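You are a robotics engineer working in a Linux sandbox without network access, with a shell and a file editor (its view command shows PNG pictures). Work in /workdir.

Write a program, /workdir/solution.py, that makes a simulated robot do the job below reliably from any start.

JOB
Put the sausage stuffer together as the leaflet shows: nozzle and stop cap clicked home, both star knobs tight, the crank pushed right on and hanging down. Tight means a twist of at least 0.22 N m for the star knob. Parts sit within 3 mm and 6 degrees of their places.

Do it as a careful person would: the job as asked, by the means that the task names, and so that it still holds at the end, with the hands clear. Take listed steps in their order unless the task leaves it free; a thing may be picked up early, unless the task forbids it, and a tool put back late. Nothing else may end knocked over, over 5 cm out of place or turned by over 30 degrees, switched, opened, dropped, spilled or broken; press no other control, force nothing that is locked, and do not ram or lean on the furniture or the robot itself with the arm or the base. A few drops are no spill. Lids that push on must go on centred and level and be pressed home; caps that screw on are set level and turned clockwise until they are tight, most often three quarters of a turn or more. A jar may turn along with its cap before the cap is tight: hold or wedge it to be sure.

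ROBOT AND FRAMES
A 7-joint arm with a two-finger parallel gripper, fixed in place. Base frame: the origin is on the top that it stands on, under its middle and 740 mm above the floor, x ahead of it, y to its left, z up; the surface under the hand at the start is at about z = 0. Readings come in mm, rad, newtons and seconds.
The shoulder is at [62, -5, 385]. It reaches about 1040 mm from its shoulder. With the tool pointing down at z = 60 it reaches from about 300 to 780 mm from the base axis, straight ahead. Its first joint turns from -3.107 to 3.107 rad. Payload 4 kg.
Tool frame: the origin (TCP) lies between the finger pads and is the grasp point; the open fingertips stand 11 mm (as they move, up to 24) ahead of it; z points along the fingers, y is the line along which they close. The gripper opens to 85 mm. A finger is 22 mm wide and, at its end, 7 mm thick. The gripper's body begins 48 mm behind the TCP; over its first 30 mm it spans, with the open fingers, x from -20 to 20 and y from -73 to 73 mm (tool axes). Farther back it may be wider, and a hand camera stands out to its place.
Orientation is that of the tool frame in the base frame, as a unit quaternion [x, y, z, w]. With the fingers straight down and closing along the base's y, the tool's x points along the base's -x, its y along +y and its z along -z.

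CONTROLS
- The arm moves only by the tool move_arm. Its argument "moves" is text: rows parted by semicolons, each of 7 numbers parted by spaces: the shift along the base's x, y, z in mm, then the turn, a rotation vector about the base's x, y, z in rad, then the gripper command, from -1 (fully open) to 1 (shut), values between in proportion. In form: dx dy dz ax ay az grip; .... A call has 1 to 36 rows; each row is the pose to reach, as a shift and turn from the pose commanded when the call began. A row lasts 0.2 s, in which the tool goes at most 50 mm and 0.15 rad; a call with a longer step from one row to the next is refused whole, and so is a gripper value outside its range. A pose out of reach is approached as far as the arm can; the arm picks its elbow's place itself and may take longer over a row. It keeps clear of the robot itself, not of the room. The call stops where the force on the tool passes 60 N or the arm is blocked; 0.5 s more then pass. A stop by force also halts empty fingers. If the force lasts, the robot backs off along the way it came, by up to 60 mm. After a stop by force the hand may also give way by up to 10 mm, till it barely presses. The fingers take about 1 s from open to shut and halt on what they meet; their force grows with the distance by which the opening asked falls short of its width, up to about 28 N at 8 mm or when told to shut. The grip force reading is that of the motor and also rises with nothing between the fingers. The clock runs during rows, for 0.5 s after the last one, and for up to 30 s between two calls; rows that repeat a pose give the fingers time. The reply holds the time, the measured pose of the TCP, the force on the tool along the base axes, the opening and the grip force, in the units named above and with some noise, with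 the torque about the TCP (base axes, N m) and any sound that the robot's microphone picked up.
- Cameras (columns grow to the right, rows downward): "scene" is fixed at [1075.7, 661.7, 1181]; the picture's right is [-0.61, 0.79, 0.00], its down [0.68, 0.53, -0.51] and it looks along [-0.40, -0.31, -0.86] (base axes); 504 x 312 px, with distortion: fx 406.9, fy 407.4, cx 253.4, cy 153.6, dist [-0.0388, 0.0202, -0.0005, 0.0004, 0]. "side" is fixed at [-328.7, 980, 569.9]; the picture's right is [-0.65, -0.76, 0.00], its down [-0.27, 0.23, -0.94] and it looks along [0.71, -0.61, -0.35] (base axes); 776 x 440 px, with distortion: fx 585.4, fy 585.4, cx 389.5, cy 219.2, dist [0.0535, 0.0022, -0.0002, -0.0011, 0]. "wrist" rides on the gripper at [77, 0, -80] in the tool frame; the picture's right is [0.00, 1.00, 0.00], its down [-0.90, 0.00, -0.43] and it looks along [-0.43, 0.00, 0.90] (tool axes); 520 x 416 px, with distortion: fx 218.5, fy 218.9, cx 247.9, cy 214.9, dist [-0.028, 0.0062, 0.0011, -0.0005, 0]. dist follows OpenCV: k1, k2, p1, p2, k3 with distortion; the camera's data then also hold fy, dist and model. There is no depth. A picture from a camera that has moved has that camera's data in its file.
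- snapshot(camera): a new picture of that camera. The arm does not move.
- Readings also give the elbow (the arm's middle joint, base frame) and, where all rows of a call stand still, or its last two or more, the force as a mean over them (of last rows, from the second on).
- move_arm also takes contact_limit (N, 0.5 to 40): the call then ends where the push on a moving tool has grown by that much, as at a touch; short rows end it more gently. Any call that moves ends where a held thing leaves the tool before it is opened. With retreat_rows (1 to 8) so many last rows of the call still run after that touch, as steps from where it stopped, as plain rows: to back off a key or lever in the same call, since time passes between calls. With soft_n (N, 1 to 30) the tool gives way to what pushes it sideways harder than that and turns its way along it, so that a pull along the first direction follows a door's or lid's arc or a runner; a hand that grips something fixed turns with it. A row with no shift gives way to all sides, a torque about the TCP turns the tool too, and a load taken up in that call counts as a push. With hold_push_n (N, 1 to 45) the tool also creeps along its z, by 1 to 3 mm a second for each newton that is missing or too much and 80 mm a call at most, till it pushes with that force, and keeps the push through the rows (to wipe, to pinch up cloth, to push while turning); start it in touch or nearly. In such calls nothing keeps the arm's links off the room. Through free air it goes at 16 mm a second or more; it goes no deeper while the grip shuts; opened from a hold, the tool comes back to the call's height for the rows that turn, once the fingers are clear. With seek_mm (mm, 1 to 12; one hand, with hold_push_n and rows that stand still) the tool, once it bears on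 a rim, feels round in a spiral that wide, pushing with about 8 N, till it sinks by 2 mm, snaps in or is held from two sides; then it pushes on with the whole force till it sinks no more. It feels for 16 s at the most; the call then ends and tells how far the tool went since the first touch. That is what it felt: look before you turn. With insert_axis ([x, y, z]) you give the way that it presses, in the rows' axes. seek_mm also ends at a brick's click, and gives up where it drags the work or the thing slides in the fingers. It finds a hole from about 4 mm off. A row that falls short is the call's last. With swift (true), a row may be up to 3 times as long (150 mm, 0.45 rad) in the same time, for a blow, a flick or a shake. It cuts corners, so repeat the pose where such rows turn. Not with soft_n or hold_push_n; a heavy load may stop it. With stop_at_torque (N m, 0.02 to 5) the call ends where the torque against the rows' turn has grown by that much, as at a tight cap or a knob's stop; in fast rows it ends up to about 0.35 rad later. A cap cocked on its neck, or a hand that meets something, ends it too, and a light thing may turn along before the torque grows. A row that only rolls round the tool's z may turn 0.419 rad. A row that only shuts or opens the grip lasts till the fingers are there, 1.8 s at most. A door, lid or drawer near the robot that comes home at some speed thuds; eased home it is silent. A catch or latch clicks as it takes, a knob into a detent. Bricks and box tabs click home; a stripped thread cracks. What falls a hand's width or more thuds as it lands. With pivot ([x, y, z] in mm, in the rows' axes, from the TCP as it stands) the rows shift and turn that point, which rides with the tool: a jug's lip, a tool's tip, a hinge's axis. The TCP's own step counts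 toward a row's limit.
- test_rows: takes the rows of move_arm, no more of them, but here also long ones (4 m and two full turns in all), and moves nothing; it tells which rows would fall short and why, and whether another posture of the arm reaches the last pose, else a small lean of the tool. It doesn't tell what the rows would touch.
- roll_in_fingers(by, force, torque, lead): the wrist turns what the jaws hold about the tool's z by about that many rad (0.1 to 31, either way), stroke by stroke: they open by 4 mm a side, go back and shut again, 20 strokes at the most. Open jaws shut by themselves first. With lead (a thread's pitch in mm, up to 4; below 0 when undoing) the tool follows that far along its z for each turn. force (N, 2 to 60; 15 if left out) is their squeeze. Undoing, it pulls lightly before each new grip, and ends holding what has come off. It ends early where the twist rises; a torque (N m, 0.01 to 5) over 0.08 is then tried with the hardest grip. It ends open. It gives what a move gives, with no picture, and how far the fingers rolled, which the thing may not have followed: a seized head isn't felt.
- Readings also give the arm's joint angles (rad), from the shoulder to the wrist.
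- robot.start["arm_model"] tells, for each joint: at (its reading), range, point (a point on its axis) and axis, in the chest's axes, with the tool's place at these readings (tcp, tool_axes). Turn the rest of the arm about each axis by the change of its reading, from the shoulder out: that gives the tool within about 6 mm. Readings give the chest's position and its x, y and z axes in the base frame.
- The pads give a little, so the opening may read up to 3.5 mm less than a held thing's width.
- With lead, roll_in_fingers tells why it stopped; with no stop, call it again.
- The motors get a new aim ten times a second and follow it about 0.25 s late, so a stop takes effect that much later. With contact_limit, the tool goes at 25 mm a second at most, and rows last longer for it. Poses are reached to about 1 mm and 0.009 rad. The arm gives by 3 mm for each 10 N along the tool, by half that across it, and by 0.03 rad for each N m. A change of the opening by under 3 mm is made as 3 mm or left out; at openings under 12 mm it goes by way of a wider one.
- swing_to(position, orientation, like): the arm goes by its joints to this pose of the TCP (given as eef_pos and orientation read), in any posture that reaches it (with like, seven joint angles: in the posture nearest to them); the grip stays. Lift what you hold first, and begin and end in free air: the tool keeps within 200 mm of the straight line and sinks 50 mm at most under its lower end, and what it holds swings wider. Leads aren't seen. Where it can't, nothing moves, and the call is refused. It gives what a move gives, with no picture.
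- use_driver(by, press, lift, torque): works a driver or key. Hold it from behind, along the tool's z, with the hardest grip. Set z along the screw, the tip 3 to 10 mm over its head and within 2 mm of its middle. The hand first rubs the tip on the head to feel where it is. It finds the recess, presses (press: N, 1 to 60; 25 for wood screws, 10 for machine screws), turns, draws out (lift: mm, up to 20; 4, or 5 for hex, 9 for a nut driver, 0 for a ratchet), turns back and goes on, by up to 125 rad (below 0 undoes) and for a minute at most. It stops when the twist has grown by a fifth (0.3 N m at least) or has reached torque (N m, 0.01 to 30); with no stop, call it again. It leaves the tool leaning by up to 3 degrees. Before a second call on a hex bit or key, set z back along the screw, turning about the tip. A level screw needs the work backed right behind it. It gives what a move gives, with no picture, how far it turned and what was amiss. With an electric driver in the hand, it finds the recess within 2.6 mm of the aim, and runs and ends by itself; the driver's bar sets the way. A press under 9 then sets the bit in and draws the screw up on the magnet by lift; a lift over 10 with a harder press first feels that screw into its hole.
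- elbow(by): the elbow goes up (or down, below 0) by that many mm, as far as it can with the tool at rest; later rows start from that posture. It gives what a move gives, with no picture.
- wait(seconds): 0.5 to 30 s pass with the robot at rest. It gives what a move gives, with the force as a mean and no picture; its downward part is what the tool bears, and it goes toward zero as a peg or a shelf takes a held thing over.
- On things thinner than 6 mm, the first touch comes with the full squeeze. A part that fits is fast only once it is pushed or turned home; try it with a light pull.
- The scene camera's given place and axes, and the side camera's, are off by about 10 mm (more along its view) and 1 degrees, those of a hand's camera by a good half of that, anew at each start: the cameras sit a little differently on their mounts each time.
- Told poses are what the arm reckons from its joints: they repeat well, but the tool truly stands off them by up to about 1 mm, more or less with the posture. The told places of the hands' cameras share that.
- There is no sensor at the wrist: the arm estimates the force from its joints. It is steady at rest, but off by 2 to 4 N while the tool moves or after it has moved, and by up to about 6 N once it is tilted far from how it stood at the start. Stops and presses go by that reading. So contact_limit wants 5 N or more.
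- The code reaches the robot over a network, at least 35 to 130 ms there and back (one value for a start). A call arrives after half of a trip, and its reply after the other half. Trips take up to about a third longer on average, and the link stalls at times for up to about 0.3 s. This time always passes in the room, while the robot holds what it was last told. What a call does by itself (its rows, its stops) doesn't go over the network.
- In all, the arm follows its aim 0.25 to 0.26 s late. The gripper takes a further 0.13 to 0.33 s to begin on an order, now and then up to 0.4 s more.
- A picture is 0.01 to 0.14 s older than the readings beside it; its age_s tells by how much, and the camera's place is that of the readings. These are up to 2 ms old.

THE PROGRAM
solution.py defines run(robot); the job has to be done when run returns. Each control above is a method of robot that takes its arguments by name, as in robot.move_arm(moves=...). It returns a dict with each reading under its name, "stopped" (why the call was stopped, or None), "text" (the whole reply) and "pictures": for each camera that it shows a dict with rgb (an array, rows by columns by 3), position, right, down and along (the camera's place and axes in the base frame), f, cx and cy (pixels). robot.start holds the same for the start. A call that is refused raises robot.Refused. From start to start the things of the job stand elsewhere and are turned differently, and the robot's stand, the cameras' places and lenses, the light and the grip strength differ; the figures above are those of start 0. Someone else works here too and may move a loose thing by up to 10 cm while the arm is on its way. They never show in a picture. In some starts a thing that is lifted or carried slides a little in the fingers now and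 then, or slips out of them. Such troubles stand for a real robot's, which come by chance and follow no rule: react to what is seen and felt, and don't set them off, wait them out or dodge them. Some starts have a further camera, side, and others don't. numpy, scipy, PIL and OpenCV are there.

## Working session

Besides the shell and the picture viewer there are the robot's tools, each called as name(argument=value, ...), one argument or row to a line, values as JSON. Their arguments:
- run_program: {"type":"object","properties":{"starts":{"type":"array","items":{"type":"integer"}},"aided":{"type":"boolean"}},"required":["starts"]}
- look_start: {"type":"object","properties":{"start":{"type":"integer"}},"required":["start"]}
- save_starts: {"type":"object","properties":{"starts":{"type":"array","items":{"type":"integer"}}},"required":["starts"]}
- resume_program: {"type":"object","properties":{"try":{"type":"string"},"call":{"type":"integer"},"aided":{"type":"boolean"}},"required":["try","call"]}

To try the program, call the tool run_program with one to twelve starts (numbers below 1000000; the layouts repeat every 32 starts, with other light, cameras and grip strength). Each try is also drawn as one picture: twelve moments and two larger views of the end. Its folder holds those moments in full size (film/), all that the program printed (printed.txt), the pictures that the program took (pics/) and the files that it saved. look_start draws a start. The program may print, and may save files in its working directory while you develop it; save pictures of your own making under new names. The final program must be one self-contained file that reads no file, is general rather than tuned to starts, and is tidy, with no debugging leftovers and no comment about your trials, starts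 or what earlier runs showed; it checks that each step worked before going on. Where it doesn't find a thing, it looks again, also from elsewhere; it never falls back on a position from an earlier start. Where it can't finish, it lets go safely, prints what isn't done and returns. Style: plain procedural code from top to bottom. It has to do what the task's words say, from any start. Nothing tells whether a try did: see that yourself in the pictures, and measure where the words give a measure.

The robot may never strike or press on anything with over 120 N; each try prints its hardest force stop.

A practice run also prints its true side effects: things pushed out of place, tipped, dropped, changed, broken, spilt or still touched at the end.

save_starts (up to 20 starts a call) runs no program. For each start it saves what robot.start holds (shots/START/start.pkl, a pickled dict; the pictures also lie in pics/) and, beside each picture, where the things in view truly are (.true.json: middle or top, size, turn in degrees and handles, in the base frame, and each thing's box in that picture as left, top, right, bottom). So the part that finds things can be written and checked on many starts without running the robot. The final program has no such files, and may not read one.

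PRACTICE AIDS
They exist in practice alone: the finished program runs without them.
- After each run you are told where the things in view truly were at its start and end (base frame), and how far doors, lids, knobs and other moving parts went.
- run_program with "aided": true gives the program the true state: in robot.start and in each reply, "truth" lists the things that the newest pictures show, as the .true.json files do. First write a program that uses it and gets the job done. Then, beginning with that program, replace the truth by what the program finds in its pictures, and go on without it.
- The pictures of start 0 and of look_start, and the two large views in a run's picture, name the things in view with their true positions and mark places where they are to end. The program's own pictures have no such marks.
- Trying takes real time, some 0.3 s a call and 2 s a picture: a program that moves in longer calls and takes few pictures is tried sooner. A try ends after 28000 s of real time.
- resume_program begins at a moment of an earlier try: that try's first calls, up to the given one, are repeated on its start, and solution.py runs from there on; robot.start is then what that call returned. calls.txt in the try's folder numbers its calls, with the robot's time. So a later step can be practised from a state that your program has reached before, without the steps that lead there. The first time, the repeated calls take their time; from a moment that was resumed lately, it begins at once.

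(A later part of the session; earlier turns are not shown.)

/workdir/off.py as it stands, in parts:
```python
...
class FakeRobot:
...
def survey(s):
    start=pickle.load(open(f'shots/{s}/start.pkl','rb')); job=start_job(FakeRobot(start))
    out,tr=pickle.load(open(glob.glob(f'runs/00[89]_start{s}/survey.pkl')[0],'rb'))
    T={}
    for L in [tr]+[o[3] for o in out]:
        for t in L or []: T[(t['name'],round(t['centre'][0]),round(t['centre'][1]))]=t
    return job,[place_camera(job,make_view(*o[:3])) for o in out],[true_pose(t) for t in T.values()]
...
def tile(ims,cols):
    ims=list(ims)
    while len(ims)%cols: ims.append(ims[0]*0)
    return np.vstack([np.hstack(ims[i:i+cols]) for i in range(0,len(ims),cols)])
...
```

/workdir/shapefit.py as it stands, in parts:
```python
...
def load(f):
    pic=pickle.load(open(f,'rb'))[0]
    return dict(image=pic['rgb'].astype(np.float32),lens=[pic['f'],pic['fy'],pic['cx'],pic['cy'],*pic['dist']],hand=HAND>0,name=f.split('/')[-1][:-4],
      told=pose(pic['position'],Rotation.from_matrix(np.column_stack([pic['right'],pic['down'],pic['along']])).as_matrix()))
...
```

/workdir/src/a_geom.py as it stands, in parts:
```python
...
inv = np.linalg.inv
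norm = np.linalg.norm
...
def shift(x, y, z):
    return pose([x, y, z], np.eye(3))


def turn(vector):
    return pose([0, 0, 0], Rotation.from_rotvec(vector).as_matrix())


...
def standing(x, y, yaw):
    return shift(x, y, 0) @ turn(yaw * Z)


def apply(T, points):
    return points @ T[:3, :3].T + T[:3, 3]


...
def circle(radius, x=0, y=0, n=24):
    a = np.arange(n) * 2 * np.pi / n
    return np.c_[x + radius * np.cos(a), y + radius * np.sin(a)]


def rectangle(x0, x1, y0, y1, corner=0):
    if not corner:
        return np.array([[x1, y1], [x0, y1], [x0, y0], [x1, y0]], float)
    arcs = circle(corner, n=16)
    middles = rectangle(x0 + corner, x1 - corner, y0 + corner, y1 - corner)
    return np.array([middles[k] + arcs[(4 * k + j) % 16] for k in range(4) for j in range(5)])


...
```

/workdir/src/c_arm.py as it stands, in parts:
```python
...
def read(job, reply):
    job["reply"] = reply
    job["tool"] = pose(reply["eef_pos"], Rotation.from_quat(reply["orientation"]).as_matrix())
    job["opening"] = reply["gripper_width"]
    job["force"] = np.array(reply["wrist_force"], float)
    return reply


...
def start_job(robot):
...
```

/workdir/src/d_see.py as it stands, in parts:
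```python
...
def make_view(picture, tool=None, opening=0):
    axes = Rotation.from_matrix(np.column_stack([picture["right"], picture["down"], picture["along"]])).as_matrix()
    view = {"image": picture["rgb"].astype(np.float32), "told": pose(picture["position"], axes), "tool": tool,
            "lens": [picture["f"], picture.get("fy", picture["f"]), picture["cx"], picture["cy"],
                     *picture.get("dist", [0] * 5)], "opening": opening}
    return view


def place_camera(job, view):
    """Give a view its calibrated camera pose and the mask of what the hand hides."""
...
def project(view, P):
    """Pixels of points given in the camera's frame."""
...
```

View /workdir/v/a.png

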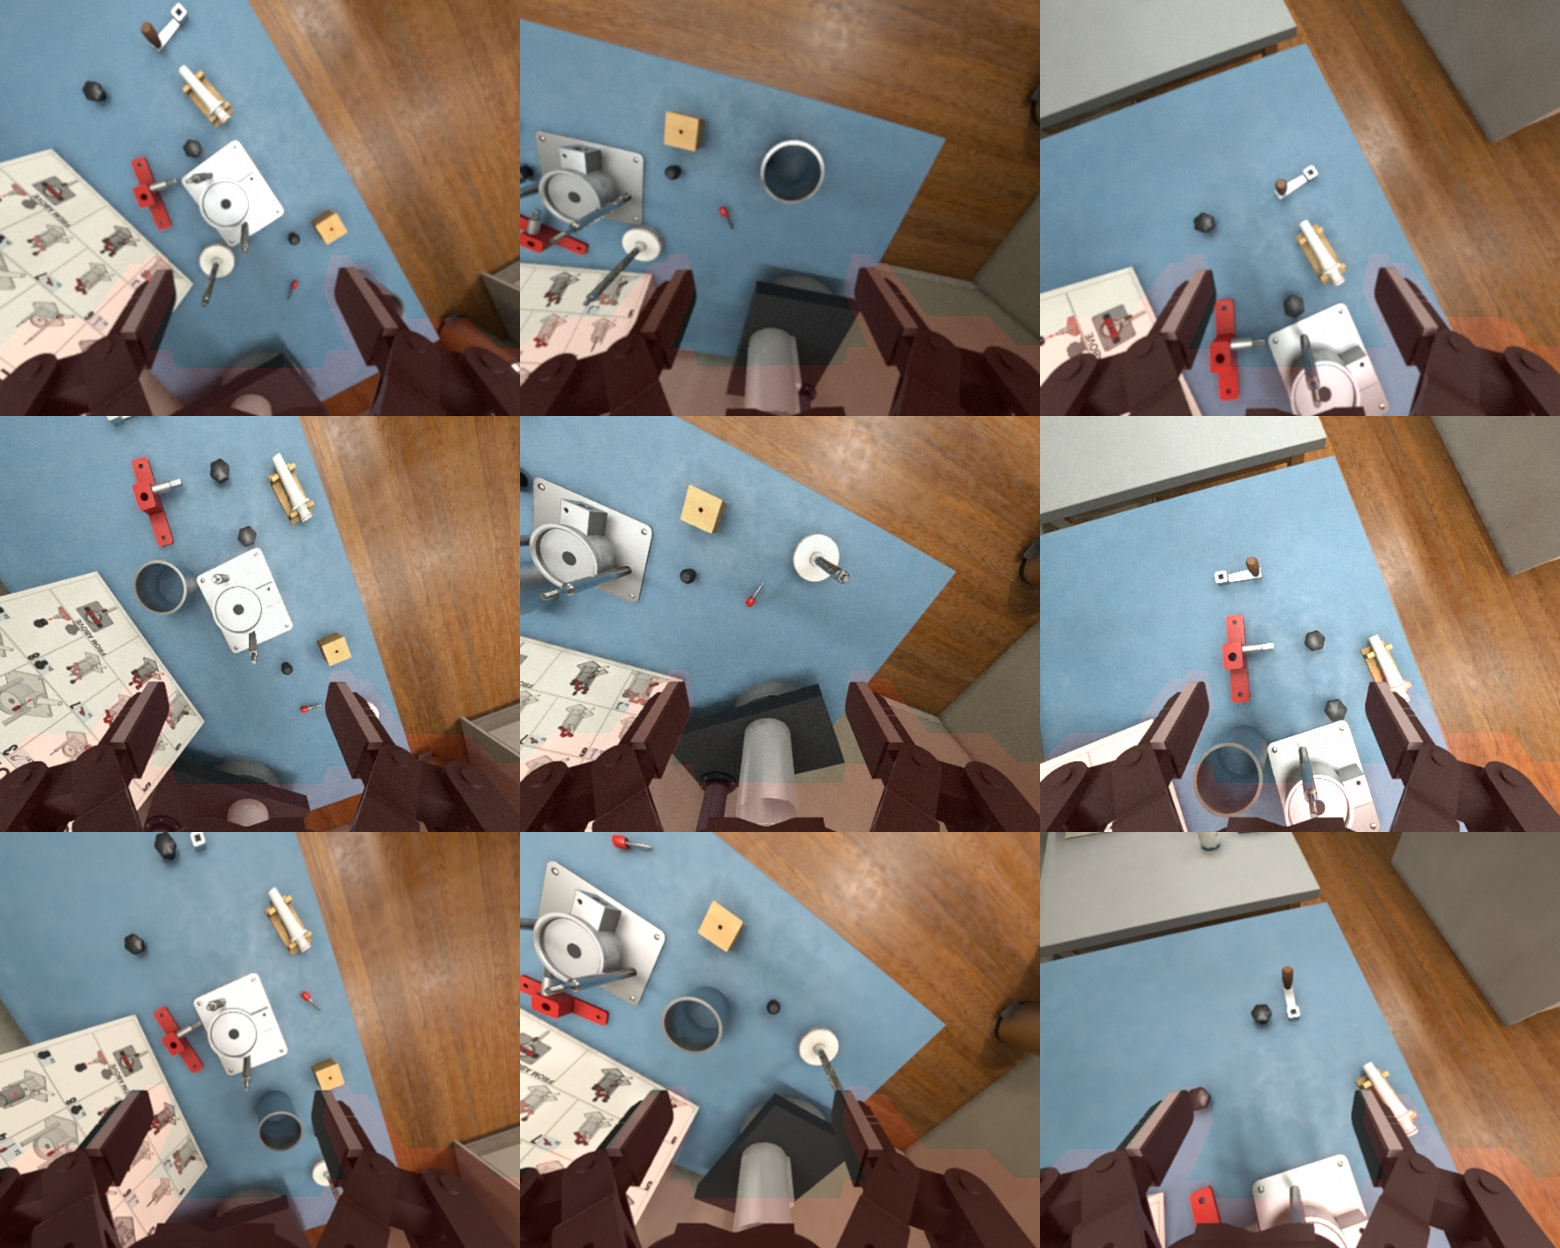

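View /workdir/v/leaf_0.png

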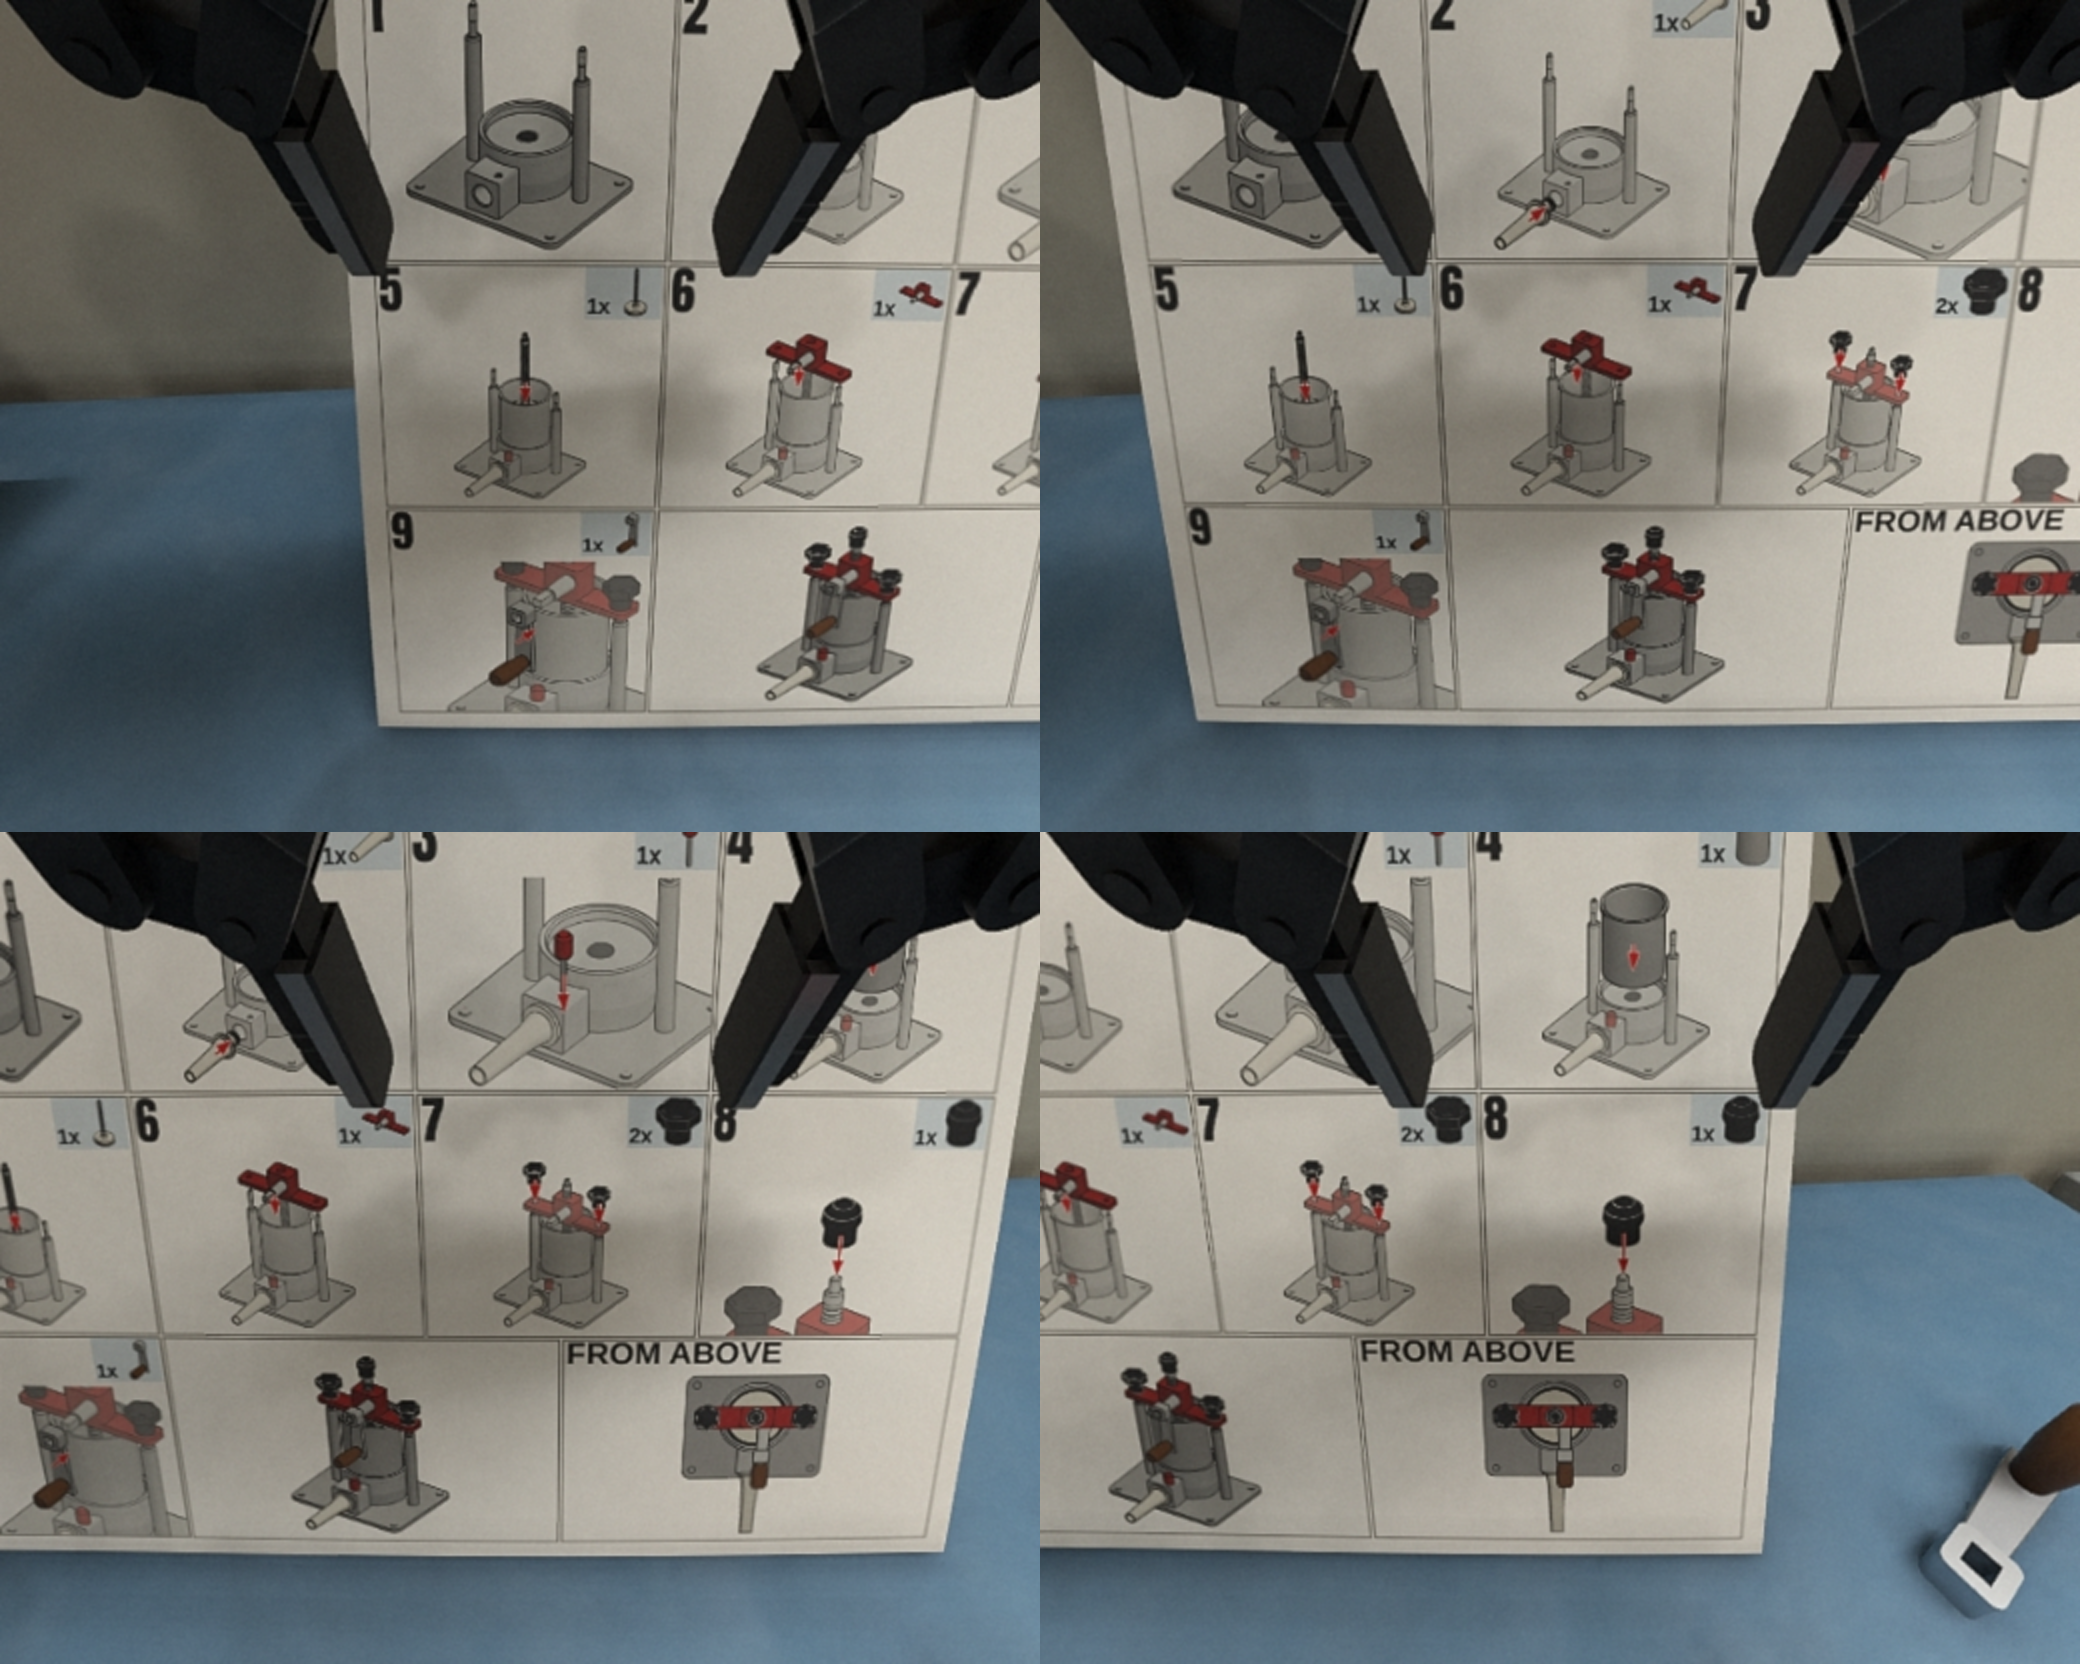

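```bash
cd /workdir && cat > t2.py <<'E'
from off import *
ims=[]
for s in range(16):
    start=pickle.load(open(f'shots/{s}/start.pkl','rb'))
    print(s,list(start['pictures']),start['pictures']['scene']['position'],start['pictures']['scene']['rgb'].shape, np.round(start['eef_pos']))
    ims.append(cv2.resize(start['pictures']['scene']['rgb'][:,:,::-1],(504,312)))
cv2.imwrite('v/a.png',tile(ims,4))
E
python3 t2.py
```

```text
0 ['scene', 'wrist', 'side'] [1075.7  661.7 1181. ] (312, 504, 3) [463. 285. 391.]
1 ['scene', 'wrist', 'side'] [ -34.  -494.1  939.8] (312, 504, 3) [480.  59. 329.]
2 ['scene', 'wrist', 'side'] [1014.5 -695.   848.5] (312, 504, 3) [479. 143. 348.]
3 ['scene', 'wrist', 'side'] [1237.2 -346.2  664.9] (312, 504, 3) [ 533. -103.  319.]
4 ['scene', 'wrist', 'side'] [ 537.5 -622.   757.3] (312, 504, 3) [553. -96. 351.]
5 ['scene', 'wrist', 'side'] [1042.4  840.2  678.6] (312, 504, 3) [523. 147. 406.]
6 ['scene', 'wrist', 'side'] [ 962.8 -619.5  886.2] (312, 504, 3) [541. -55. 359.]
7 ['scene', 'wrist', 'side'] [ 988.  -747.7  772.9] (312, 504, 3) [ 130. -440.  378.]
8 ['scene', 'wrist', 'side'] [1309.8 -531.3  761. ] (312, 504, 3) [ 324. -272.  361.]
9 ['scene', 'wrist', 'side'] [1065.7 -481.6  905.2] (312, 504, 3) [ 479. -214.  368.]
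10 ['scene', 'wrist', 'side'] [1092.1 -750.2  865.8] (312, 504, 3) [ 431. -160.  423.]
11 ['scene', 'wrist', 'side'] [512.7 740.2 656.2] (312, 504, 3) [ 405. -218.  407.]
12 ['scene', 'wrist', 'side'] [ 946.  -601.   898.7] (312, 504, 3) [  62. -456.  379.]
13 ['scene', 'wrist', 'side'] [ -17.2 -532.7  892.8] (312, 504, 3) [ 524. -141.  341.]
14 ['scene', 'wrist', 'side'] [1028.7 -460.2  885. ] (312, 504, 3) [487. -39. 324.]
15 ['scene', 'wrist', 'side'] [1102.1 -656.8  811. ] (312, 504, 3) [ 466. -279.  357.]
```

View /workdir/v/a.png

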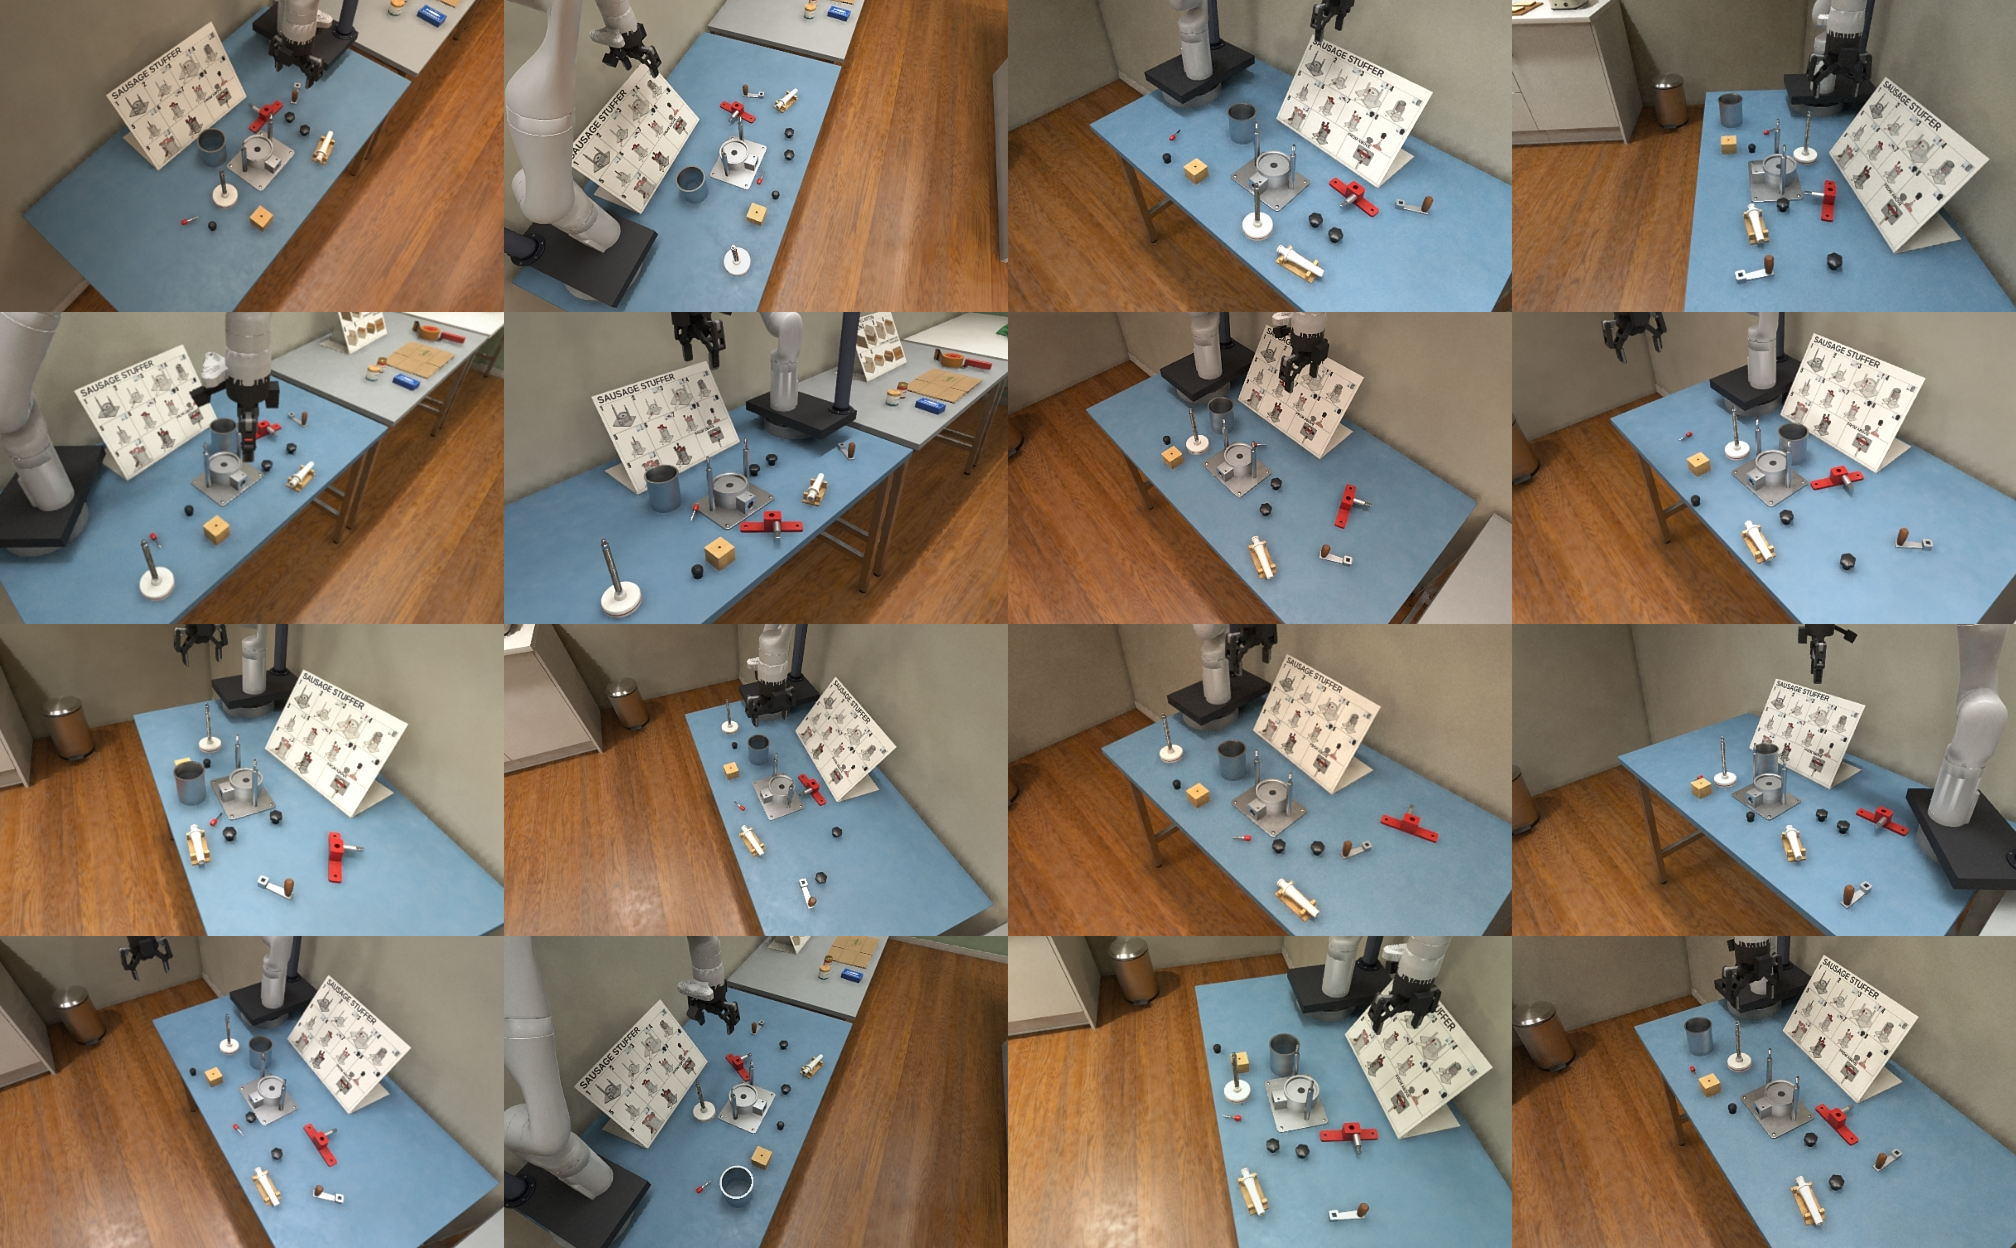

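```bash
cd /workdir && cat > src/e_find.py <<'E'


# ---------------------------------------------------------------------------
# Finding things: colours at a few telling points first, then the outline
# ---------------------------------------------------------------------------

# Mean and spread of log(red / green), log(blue / green) and log(brightness), each less that of the bench.
COLOURS = {"bench": [(0, 0.01, -0.1), (0.06, 0.05, 0.3)], "pale": [(0.18, -0.15, 0.2), (0.08, 0.08, 0.32)],
           "dark": [(0.16, -0.11, -0.95), (0.13, 0.1, 0.3)], "red": [(1.1, -0.18, 0), (0.3, 0.15, 0.45)],
           "wood": [(0.33, -0.48, 0.3), (0.12, 0.14, 0.25)], "brown": [(0.55, -0.46, -0.4), (0.16, 0.16, 0.33)]}


def colour_maps(view):
    """For each colour, how likely each pixel is to have it."""
    if "colours" not in view:
        logs = np.log(cv2.GaussianBlur(view["image"], (0, 0), 0.6) + 6)
        hue = np.stack([logs[..., 0] - logs[..., 1], logs[..., 2] - logs[..., 1], logs.max(2)], -1)
        blue = (hue[..., 1] - hue[..., 0] > 0.14) & (hue[..., 2] > 4) & ~view["hand"]
        hue -= np.median(hue[blue], 0) if blue.sum() > 500 else [-0.19, 0.12, 5]
        odds = np.array([(1 + np.sum(((hue - mean) / spread) ** 2, 2) / 8) ** -5.5 / np.prod(spread) ** 0.5
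                         for mean, spread in COLOURS.values()], np.float32)
        view["colours"] = dict(zip(COLOURS, odds / odds.sum(0)))
    return view["colours"]


def colour_at(views, colours, points):
    """How likely points in the room have one of the colours: a mean over the views that show them."""
    total, count = np.full(points.shape[:-1], 0.03), np.full(points.shape[:-1], 0.1)
    for view in views:
        P = apply(inv(view["camera"]), points)
        uv = project(view, P).astype(np.float32)
        shown = cv2.remap((~view["hand"]).astype(np.float32), uv, None, cv2.INTER_NEAREST) * (P[..., 2] > 20)
        total += shown * cv2.remap(sum(colour_maps(view)[c] for c in colours.split()), uv, None, cv2.INTER_LINEAR)
        count += shown
    return total / count


def search(name, views, middle, reach, height=0):
    """Poses within reach of the middle at which the colours suit a thing, with scores, the best first."""
    step, turns, probes = PROBES[name]
    n = int(reach / step)
    ticks = np.arange(-n - 260 // step, n + 260 // step + 1) * step
    span = int(max(norm(p[:, :2], axis=1).max() for _, _, p in probes) / step) + 2
    ticks = np.arange(-n - span, n + span + 1) * step
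    x, y = np.meshgrid(middle[0] + ticks, middle[1] + ticks, indexing="ij")
    layers = [colour_at(views, colours, np.stack([x, y, 0 * x + z + height], -1)) for colours, z, _ in probes]
    key = cv2.dilate(layers[0], np.ones((3, 3)))[span:-span, span:-span]
    i, j = np.nonzero(key > max(0.25, np.quantile(key, 1 - min(1, 6000 / key.size))))
    i, j = i + span, j + span
    yaws = np.arange(turns) * 2 * np.pi / turns
    score = np.ones((turns, len(i)))
    for k, yaw in enumerate(yaws):
        for layer, (_, _, points) in zip(layers, probes):
            di, dj = (points @ turn(yaw * Z)[:2, :2].T / step).round().astype(int).T
            score[k] *= layer[i[:, None] + di, j[:, None] + dj].mean(1)
    yaw, score = yaws[score.argmax(0)], score.max(0) ** (1 / len(probes))
    found = []
    while len(found) < 4 and len(score) and score.max() > 0.15:
        k = score.argmax()
        found.append((score[k], shift(0, 0, height) @ standing(x[i[k], j[k]], y[i[k], j[k]], yaw[k])))
        score[np.hypot(i - i[k], j - j[k]) * step < 25] = 0
    return found


def spots(*places):
    return np.array(places, float)


def along(corners):
    """Points along a closed outline."""
    return np.concatenate([corners + (np.roll(corners, -1, 0) - corners) * t for t in np.arange(6) / 6])


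# Grid step, number of turns to try, and groups of (colours, height, points). The first group holds the origin.
PROBES = {
    "base": (4, 60, [("pale dark", 52, circle(6, n=6)), ("pale", 52, circle(26, n=12)),
                     ("pale", 5, along(rectangle(-86, 86, -81, 51))), ("bench", 0, along(rectangle(-105, 105, -100, 70))),
                     ("pale", 5, spots((-80, -75), (80, -75), (-60, -75), (60, -75))),
                     ("bench", 0, spots((-80, 72), (80, 72), (-60, 72), (60, 72)))]),
    "barrel": (2, 1, [("bench dark", 99, circle(30, n=12)), ("pale", 99, circle(43.5)), ("bench dark", 99, circle(37)),
                      ("bench", 99, circle(51))]),
    "piston": (3, 1, [("pale dark", 22, circle(5, n=6)), ("pale", 20, circle(22)), ("pale", 20, circle(34)),
                      ("bench", 8, circle(50))]),
    "bridge": (3, 60, [("red dark", 44, circle(3, n=6)), ("red", 44, circle(12, 2, n=8)),
                       ("red", 7, along(rectangle(-72, -40, -9, 9))), ("red", 7, along(rectangle(40, 72, -9, 9))),
                       ("pale", 32, spots(*[(12, -y) for y in range(22, 66, 4)])),
                       ("bench", 4, along(rectangle(-88, 88, -24, 24)))]),
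    "knob": (2, 1, [("dark", 27, circle(6, n=6)), ("dark", 27, circle(14)), ("bench", 20, circle(25))]),
    "cap": (2, 1, [("dark", 20, circle(3, n=6)), ("dark", 18, circle(9)), ("bench", 16, circle(17))]),
    "crank": (2, 72, [("pale dark bench", 18, spots((0, 0))), ("pale", 18, along(rectangle(-8, 8, -8, 8))),
                      ("pale", 6, along(rectangle(-4, 4, -50, -18))), ("brown", 45, circle(5, 0, -65, 6)),
                      ("bench", 6, along(rectangle(-17, 17, -82, 18)))]),
    "nozzle": (3, 72, [("pale", 32, circle(4, n=6)), ("pale", 32, spots(*[(0, -y) for y in range(8, 92, 6)])),
                       ("pale", 32, spots((0, 4), (0, 21))), ("wood", 10, along(rectangle(-18, 18, -80, 10))),
                       ("bench", 26, spots((-8, -102), (0, -102), (8, -102), (-8, 33), (0, 33), (8, 33)))]),
    "pin": (2, 48, [("red", 8, spots((0, -4), (0, -9), (0, -14), (3, -9), (-3, -9))),
                    ("pale dark", 7, spots(*[(0, y) for y in range(5, 32, 3)])), ("bench", 6, circle(17, 0, -9))]),
    "block": (3, 24, [("wood brown dark", 40, spots((0, 0))), ("wood", 40, along(rectangle(-19, 19, -19, 19))),
                      ("wood", 40, circle(10, n=8)), ("bench", 30, along(rectangle(-34, 34, -34, 34)))]),
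}
E
cat > t2.py <<'E'
from off import *
PAL=np.array([(200,120,40),(255,255,255),(0,0,0),(0,0,255),(80,200,230),(20,60,120)],float)
def cmap(v):
    c=colour_maps(v); return np.einsum('khw,kc->hwc',np.array(list(c.values())),PAL).astype(np.uint8)
ims=[]
for s in (0,3,4,9):
    job,views,T=survey(s)
    sc=place_camera(job,make_view(job['robot'].start['pictures']['scene']))
    ims.append(cv2.resize(cmap(sc),(520,416)))
    for v in views[:3]: ims.append(cmap(v))
cv2.imwrite('v/a.png',tile(ims,4))
E
python3 t2.py
```

```text
(no output)
```

View /workdir/v/a.png

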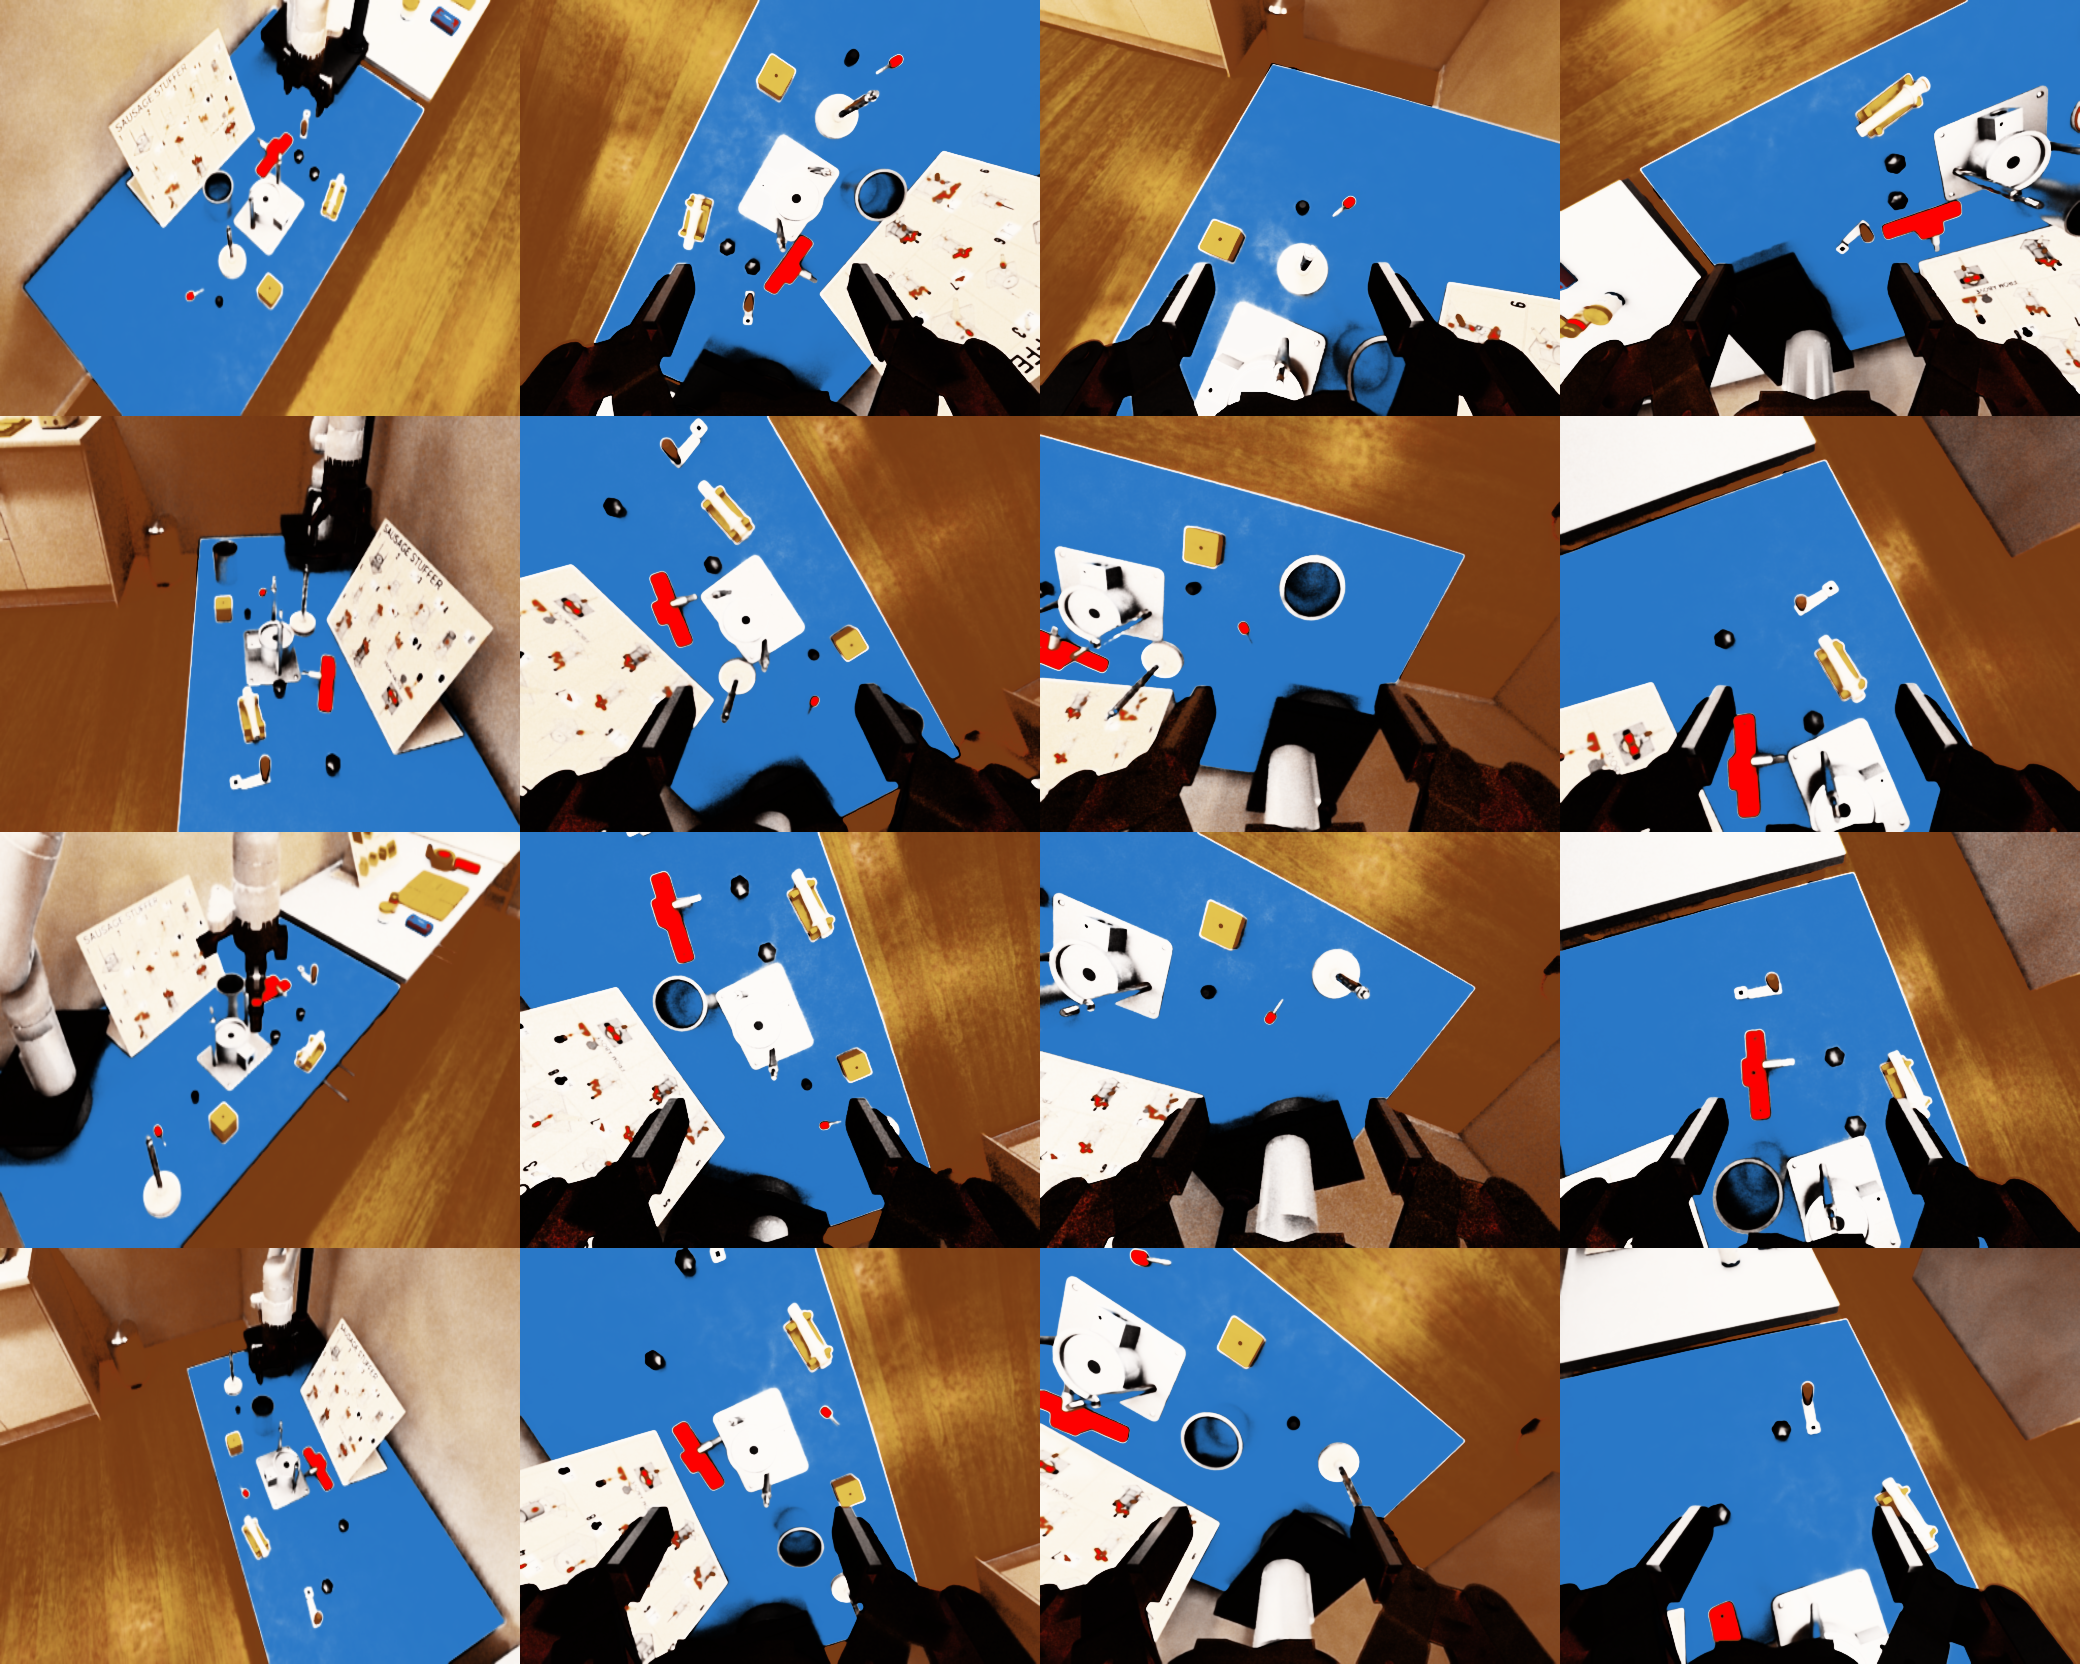

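```bash
cd /workdir && python3 - <<'E'
s=open('src/e_find.py').read()
a=s.index('def search('); b=s.index('def spots(')
s=s[:a]+'''def search(name, views, middle, reach, height=0):
    """Poses within reach of the middle at which the colours suit a thing, with scores, the best first."""
    step, turns, probes = PROBES[name]
    span = int(max(norm(points, axis=1).max() for _, _, points in probes) / step) + 2
    ticks = np.arange(-span - reach // step, span + reach // step + 1) * step
    x, y = np.meshgrid(middle[0] + ticks, middle[1] + ticks, indexing="ij")
    layers = [colour_at(views, colours, np.stack([x, y, 0 * x + z + height], -1)).ravel() for colours, z, _ in probes]
    cells = np.flatnonzero((np.hypot(x - middle[0], y - middle[1]).ravel() <= reach) & (layers[0] > 0.15))
    best, heading = np.zeros(x.size), np.zeros(x.size)
    for yaw in np.arange(turns) * 2 * np.pi / turns:
        left, score = cells, np.ones(len(cells))
        for layer, (_, _, points) in zip(layers, probes):
            offsets = (points @ turn(yaw * Z)[:2, :2].T / step).round().astype(int) @ [len(ticks), 1]
            share = layer[left[:, None] + offsets].mean(1)
            left, score = left[share > 0.12], (score * share)[share > 0.12]
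        heading[left[score > best[left]]] = yaw
        best[left] = np.maximum(best[left], score)
    found, x, y = [], x.ravel(), y.ravel()
    while len(found) < 4 and best.max() > 0:
        k = best.argmax()
        found.append((best[k] ** (1 / len(probes)), shift(0, 0, height) @ standing(x[k], y[k], heading[k])))
        best[np.hypot(x - x[k], y - y[k]) < 25] = 0
    return found


'''+s[b:]
s=s.replace('''"base": (4, 60, [("pale dark", 52, circle(6, n=6)), ("pale", 52, circle(26, n=12)),
                     ("pale", 5, along(rectangle(-86, 86, -81, 51))), ("bench", 0, along(rectangle(-105, 105, -100, 70))),
                     ("pale", 5, spots((-80, -75), (80, -75), (-60, -75), (60, -75))),
                     ("bench", 0, spots((-80, 72), (80, 72), (-60, 72), (60, 72)))]),''','''"base": (4, 60, [("dark", 52, circle(4, n=6)), ("pale", 52, circle(26, n=12)),
                     ("pale", 5, along(rectangle(-86, 86, -81, 51))), ("bench", 0, along(rectangle(-105, 105, -100, 70))),
                     ("pale", 5, spots((-80, -75), (80, -75), (-60, -75), (60, -75))),
                     ("bench", 0, spots((-80, 72), (80, 72), (-60, 72), (60, 72)))]),''')
open('src/e_find.py','w').write(s)
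E
cat > t2.py <<'E'
from off import *
B=[(525,251),(468,-208),(518,-108),(467,-242),(488,186),(478,180),(412,-214),(337,-182),(496,-218),(547,-175),(539,-178),(517,-203),(408,-230),(522,-235),(421,-220),(504,-248)]
def yaw(T): return np.degrees(np.arctan2(T[1,0],T[0,0]))
for s in range(16):
    start=pickle.load(open(f'shots/{s}/start.pkl','rb')); job=start_job(FakeRobot(start))
    line='%d %s'%(s,B[s])
    for cam in ('scene','side','wrist'):
        v=place_camera(job,make_view(start['pictures'][cam],job['tool'] if cam=='wrist' else None,85))
        t=time.time(); f=search('base',[v],(400,0),700)
        line+=' | '+' '.join('%.2f(%d,%d,%d)'%(c,T[0,3],T[1,3],yaw(T)) for c,T in f[:2])
    print(line)
E
python3 t2.py
```

```text
0 (525, 251) | 0.79(524,248,179) 0.70(556,320,-24) | 0.63(520,224,113) 0.59(568,140,131) | 0.84(532,220,179) 0.69(484,204,131)
1 (468, -208) | 0.86(468,-212,0) 0.76(432,-276,144) | 0.67(452,-232,0) 0.62(744,204,-66) | 0.82(468,-216,0) 0.70(460,-160,6)
2 (518, -108) | 0.72(516,-108,6) 0.66(588,-144,-96) | 0.73(524,-116,6) 0.66(484,-180,150) | 0.85(528,-128,0) 0.71(528,-172,174)
3 (467, -242) | 0.71(472,-236,-5) 0.63(512,-236,-11) | 0.64(460,-212,65) 0.63(416,-216,150) | 0.79(480,-220,0) 0.71(536,-208,-36)
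4 (488, 186) | 0.72(480,192,42) 0.69(444,156,138) | 0.61(352,336,-156) 0.60(360,464,-126) | 0.79(488,176,48) 0.74(512,108,-174)
5 (478, 180) | 0.68(476,180,174) 0.65(524,192,-78) | 0.70(448,152,179) 0.59(184,-104,29) | 0.81(480,164,179) 0.64(540,160,-96)
6 (412, -214) | 0.81(412,-212,0) 0.67(464,-208,-84) | 0.67(412,-188,-156) 0.63(368,-200,102) | 0.85(420,-180,0) 0.71(488,-188,-78)
7 (337, -182) | 0.68(336,-180,6) 0.62(388,-180,-54) | 0.63(312,-236,84) 0.62(356,-240,102) | 0.71(320,-292,150) 0.61(332,-220,89)
8 (496, -218) | 0.70(500,-224,6) 0.62(536,-276,-150) | 0.63(544,-216,-162) 0.62(368,72,102) | 0.84(512,-224,0) 0.72(464,-204,48)
9 (547, -175) | 0.84(540,-176,0) 0.67(576,-248,-132) | 0.63(1008,196,174) 0.61(424,68,174) | 0.86(516,-180,-5) 0.71(696,200,-132)
10 (539, -178) | 0.74(540,-184,0) 0.68(580,-272,-156) | 0.66(500,-152,11) 0.61(460,-164,113) | 0.85(508,-172,0) 0.63(576,-172,-84)
11 (517, -203) | 0.65(528,-200,138) 0.63(496,-164,48) | 0.63(524,-628,-144) 0.63(556,-248,-138) | 0.87(520,-216,131) 0.71(252,-368,78)
12 (408, -230) | 0.81(420,-232,0) 0.70(456,-300,-156) | 0.65(432,-192,59) 0.62(592,64,-132) | 0.65(428,-332,-168) 0.63(360,-292,150)
13 (522, -235) | 0.82(516,-212,6) 0.73(480,-280,126) | 0.68(508,-220,0) 0.61(600,104,-78) | 0.72(520,-224,0) 0.67(580,-220,-59)
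14 (421, -220) | 0.85(440,-216,0) 0.71(444,-188,-5) | 0.66(436,-220,-5) 0.61(240,-8,150) | 0.80(424,-224,0) 0.70(480,-208,-66)
15 (504, -248) | 0.73(508,-244,-5) 0.64(488,-296,138) | 0.69(520,-28,-138) 0.64(500,-44,-138) | 0.87(516,-228,0) 0.70(460,-220,84)
```

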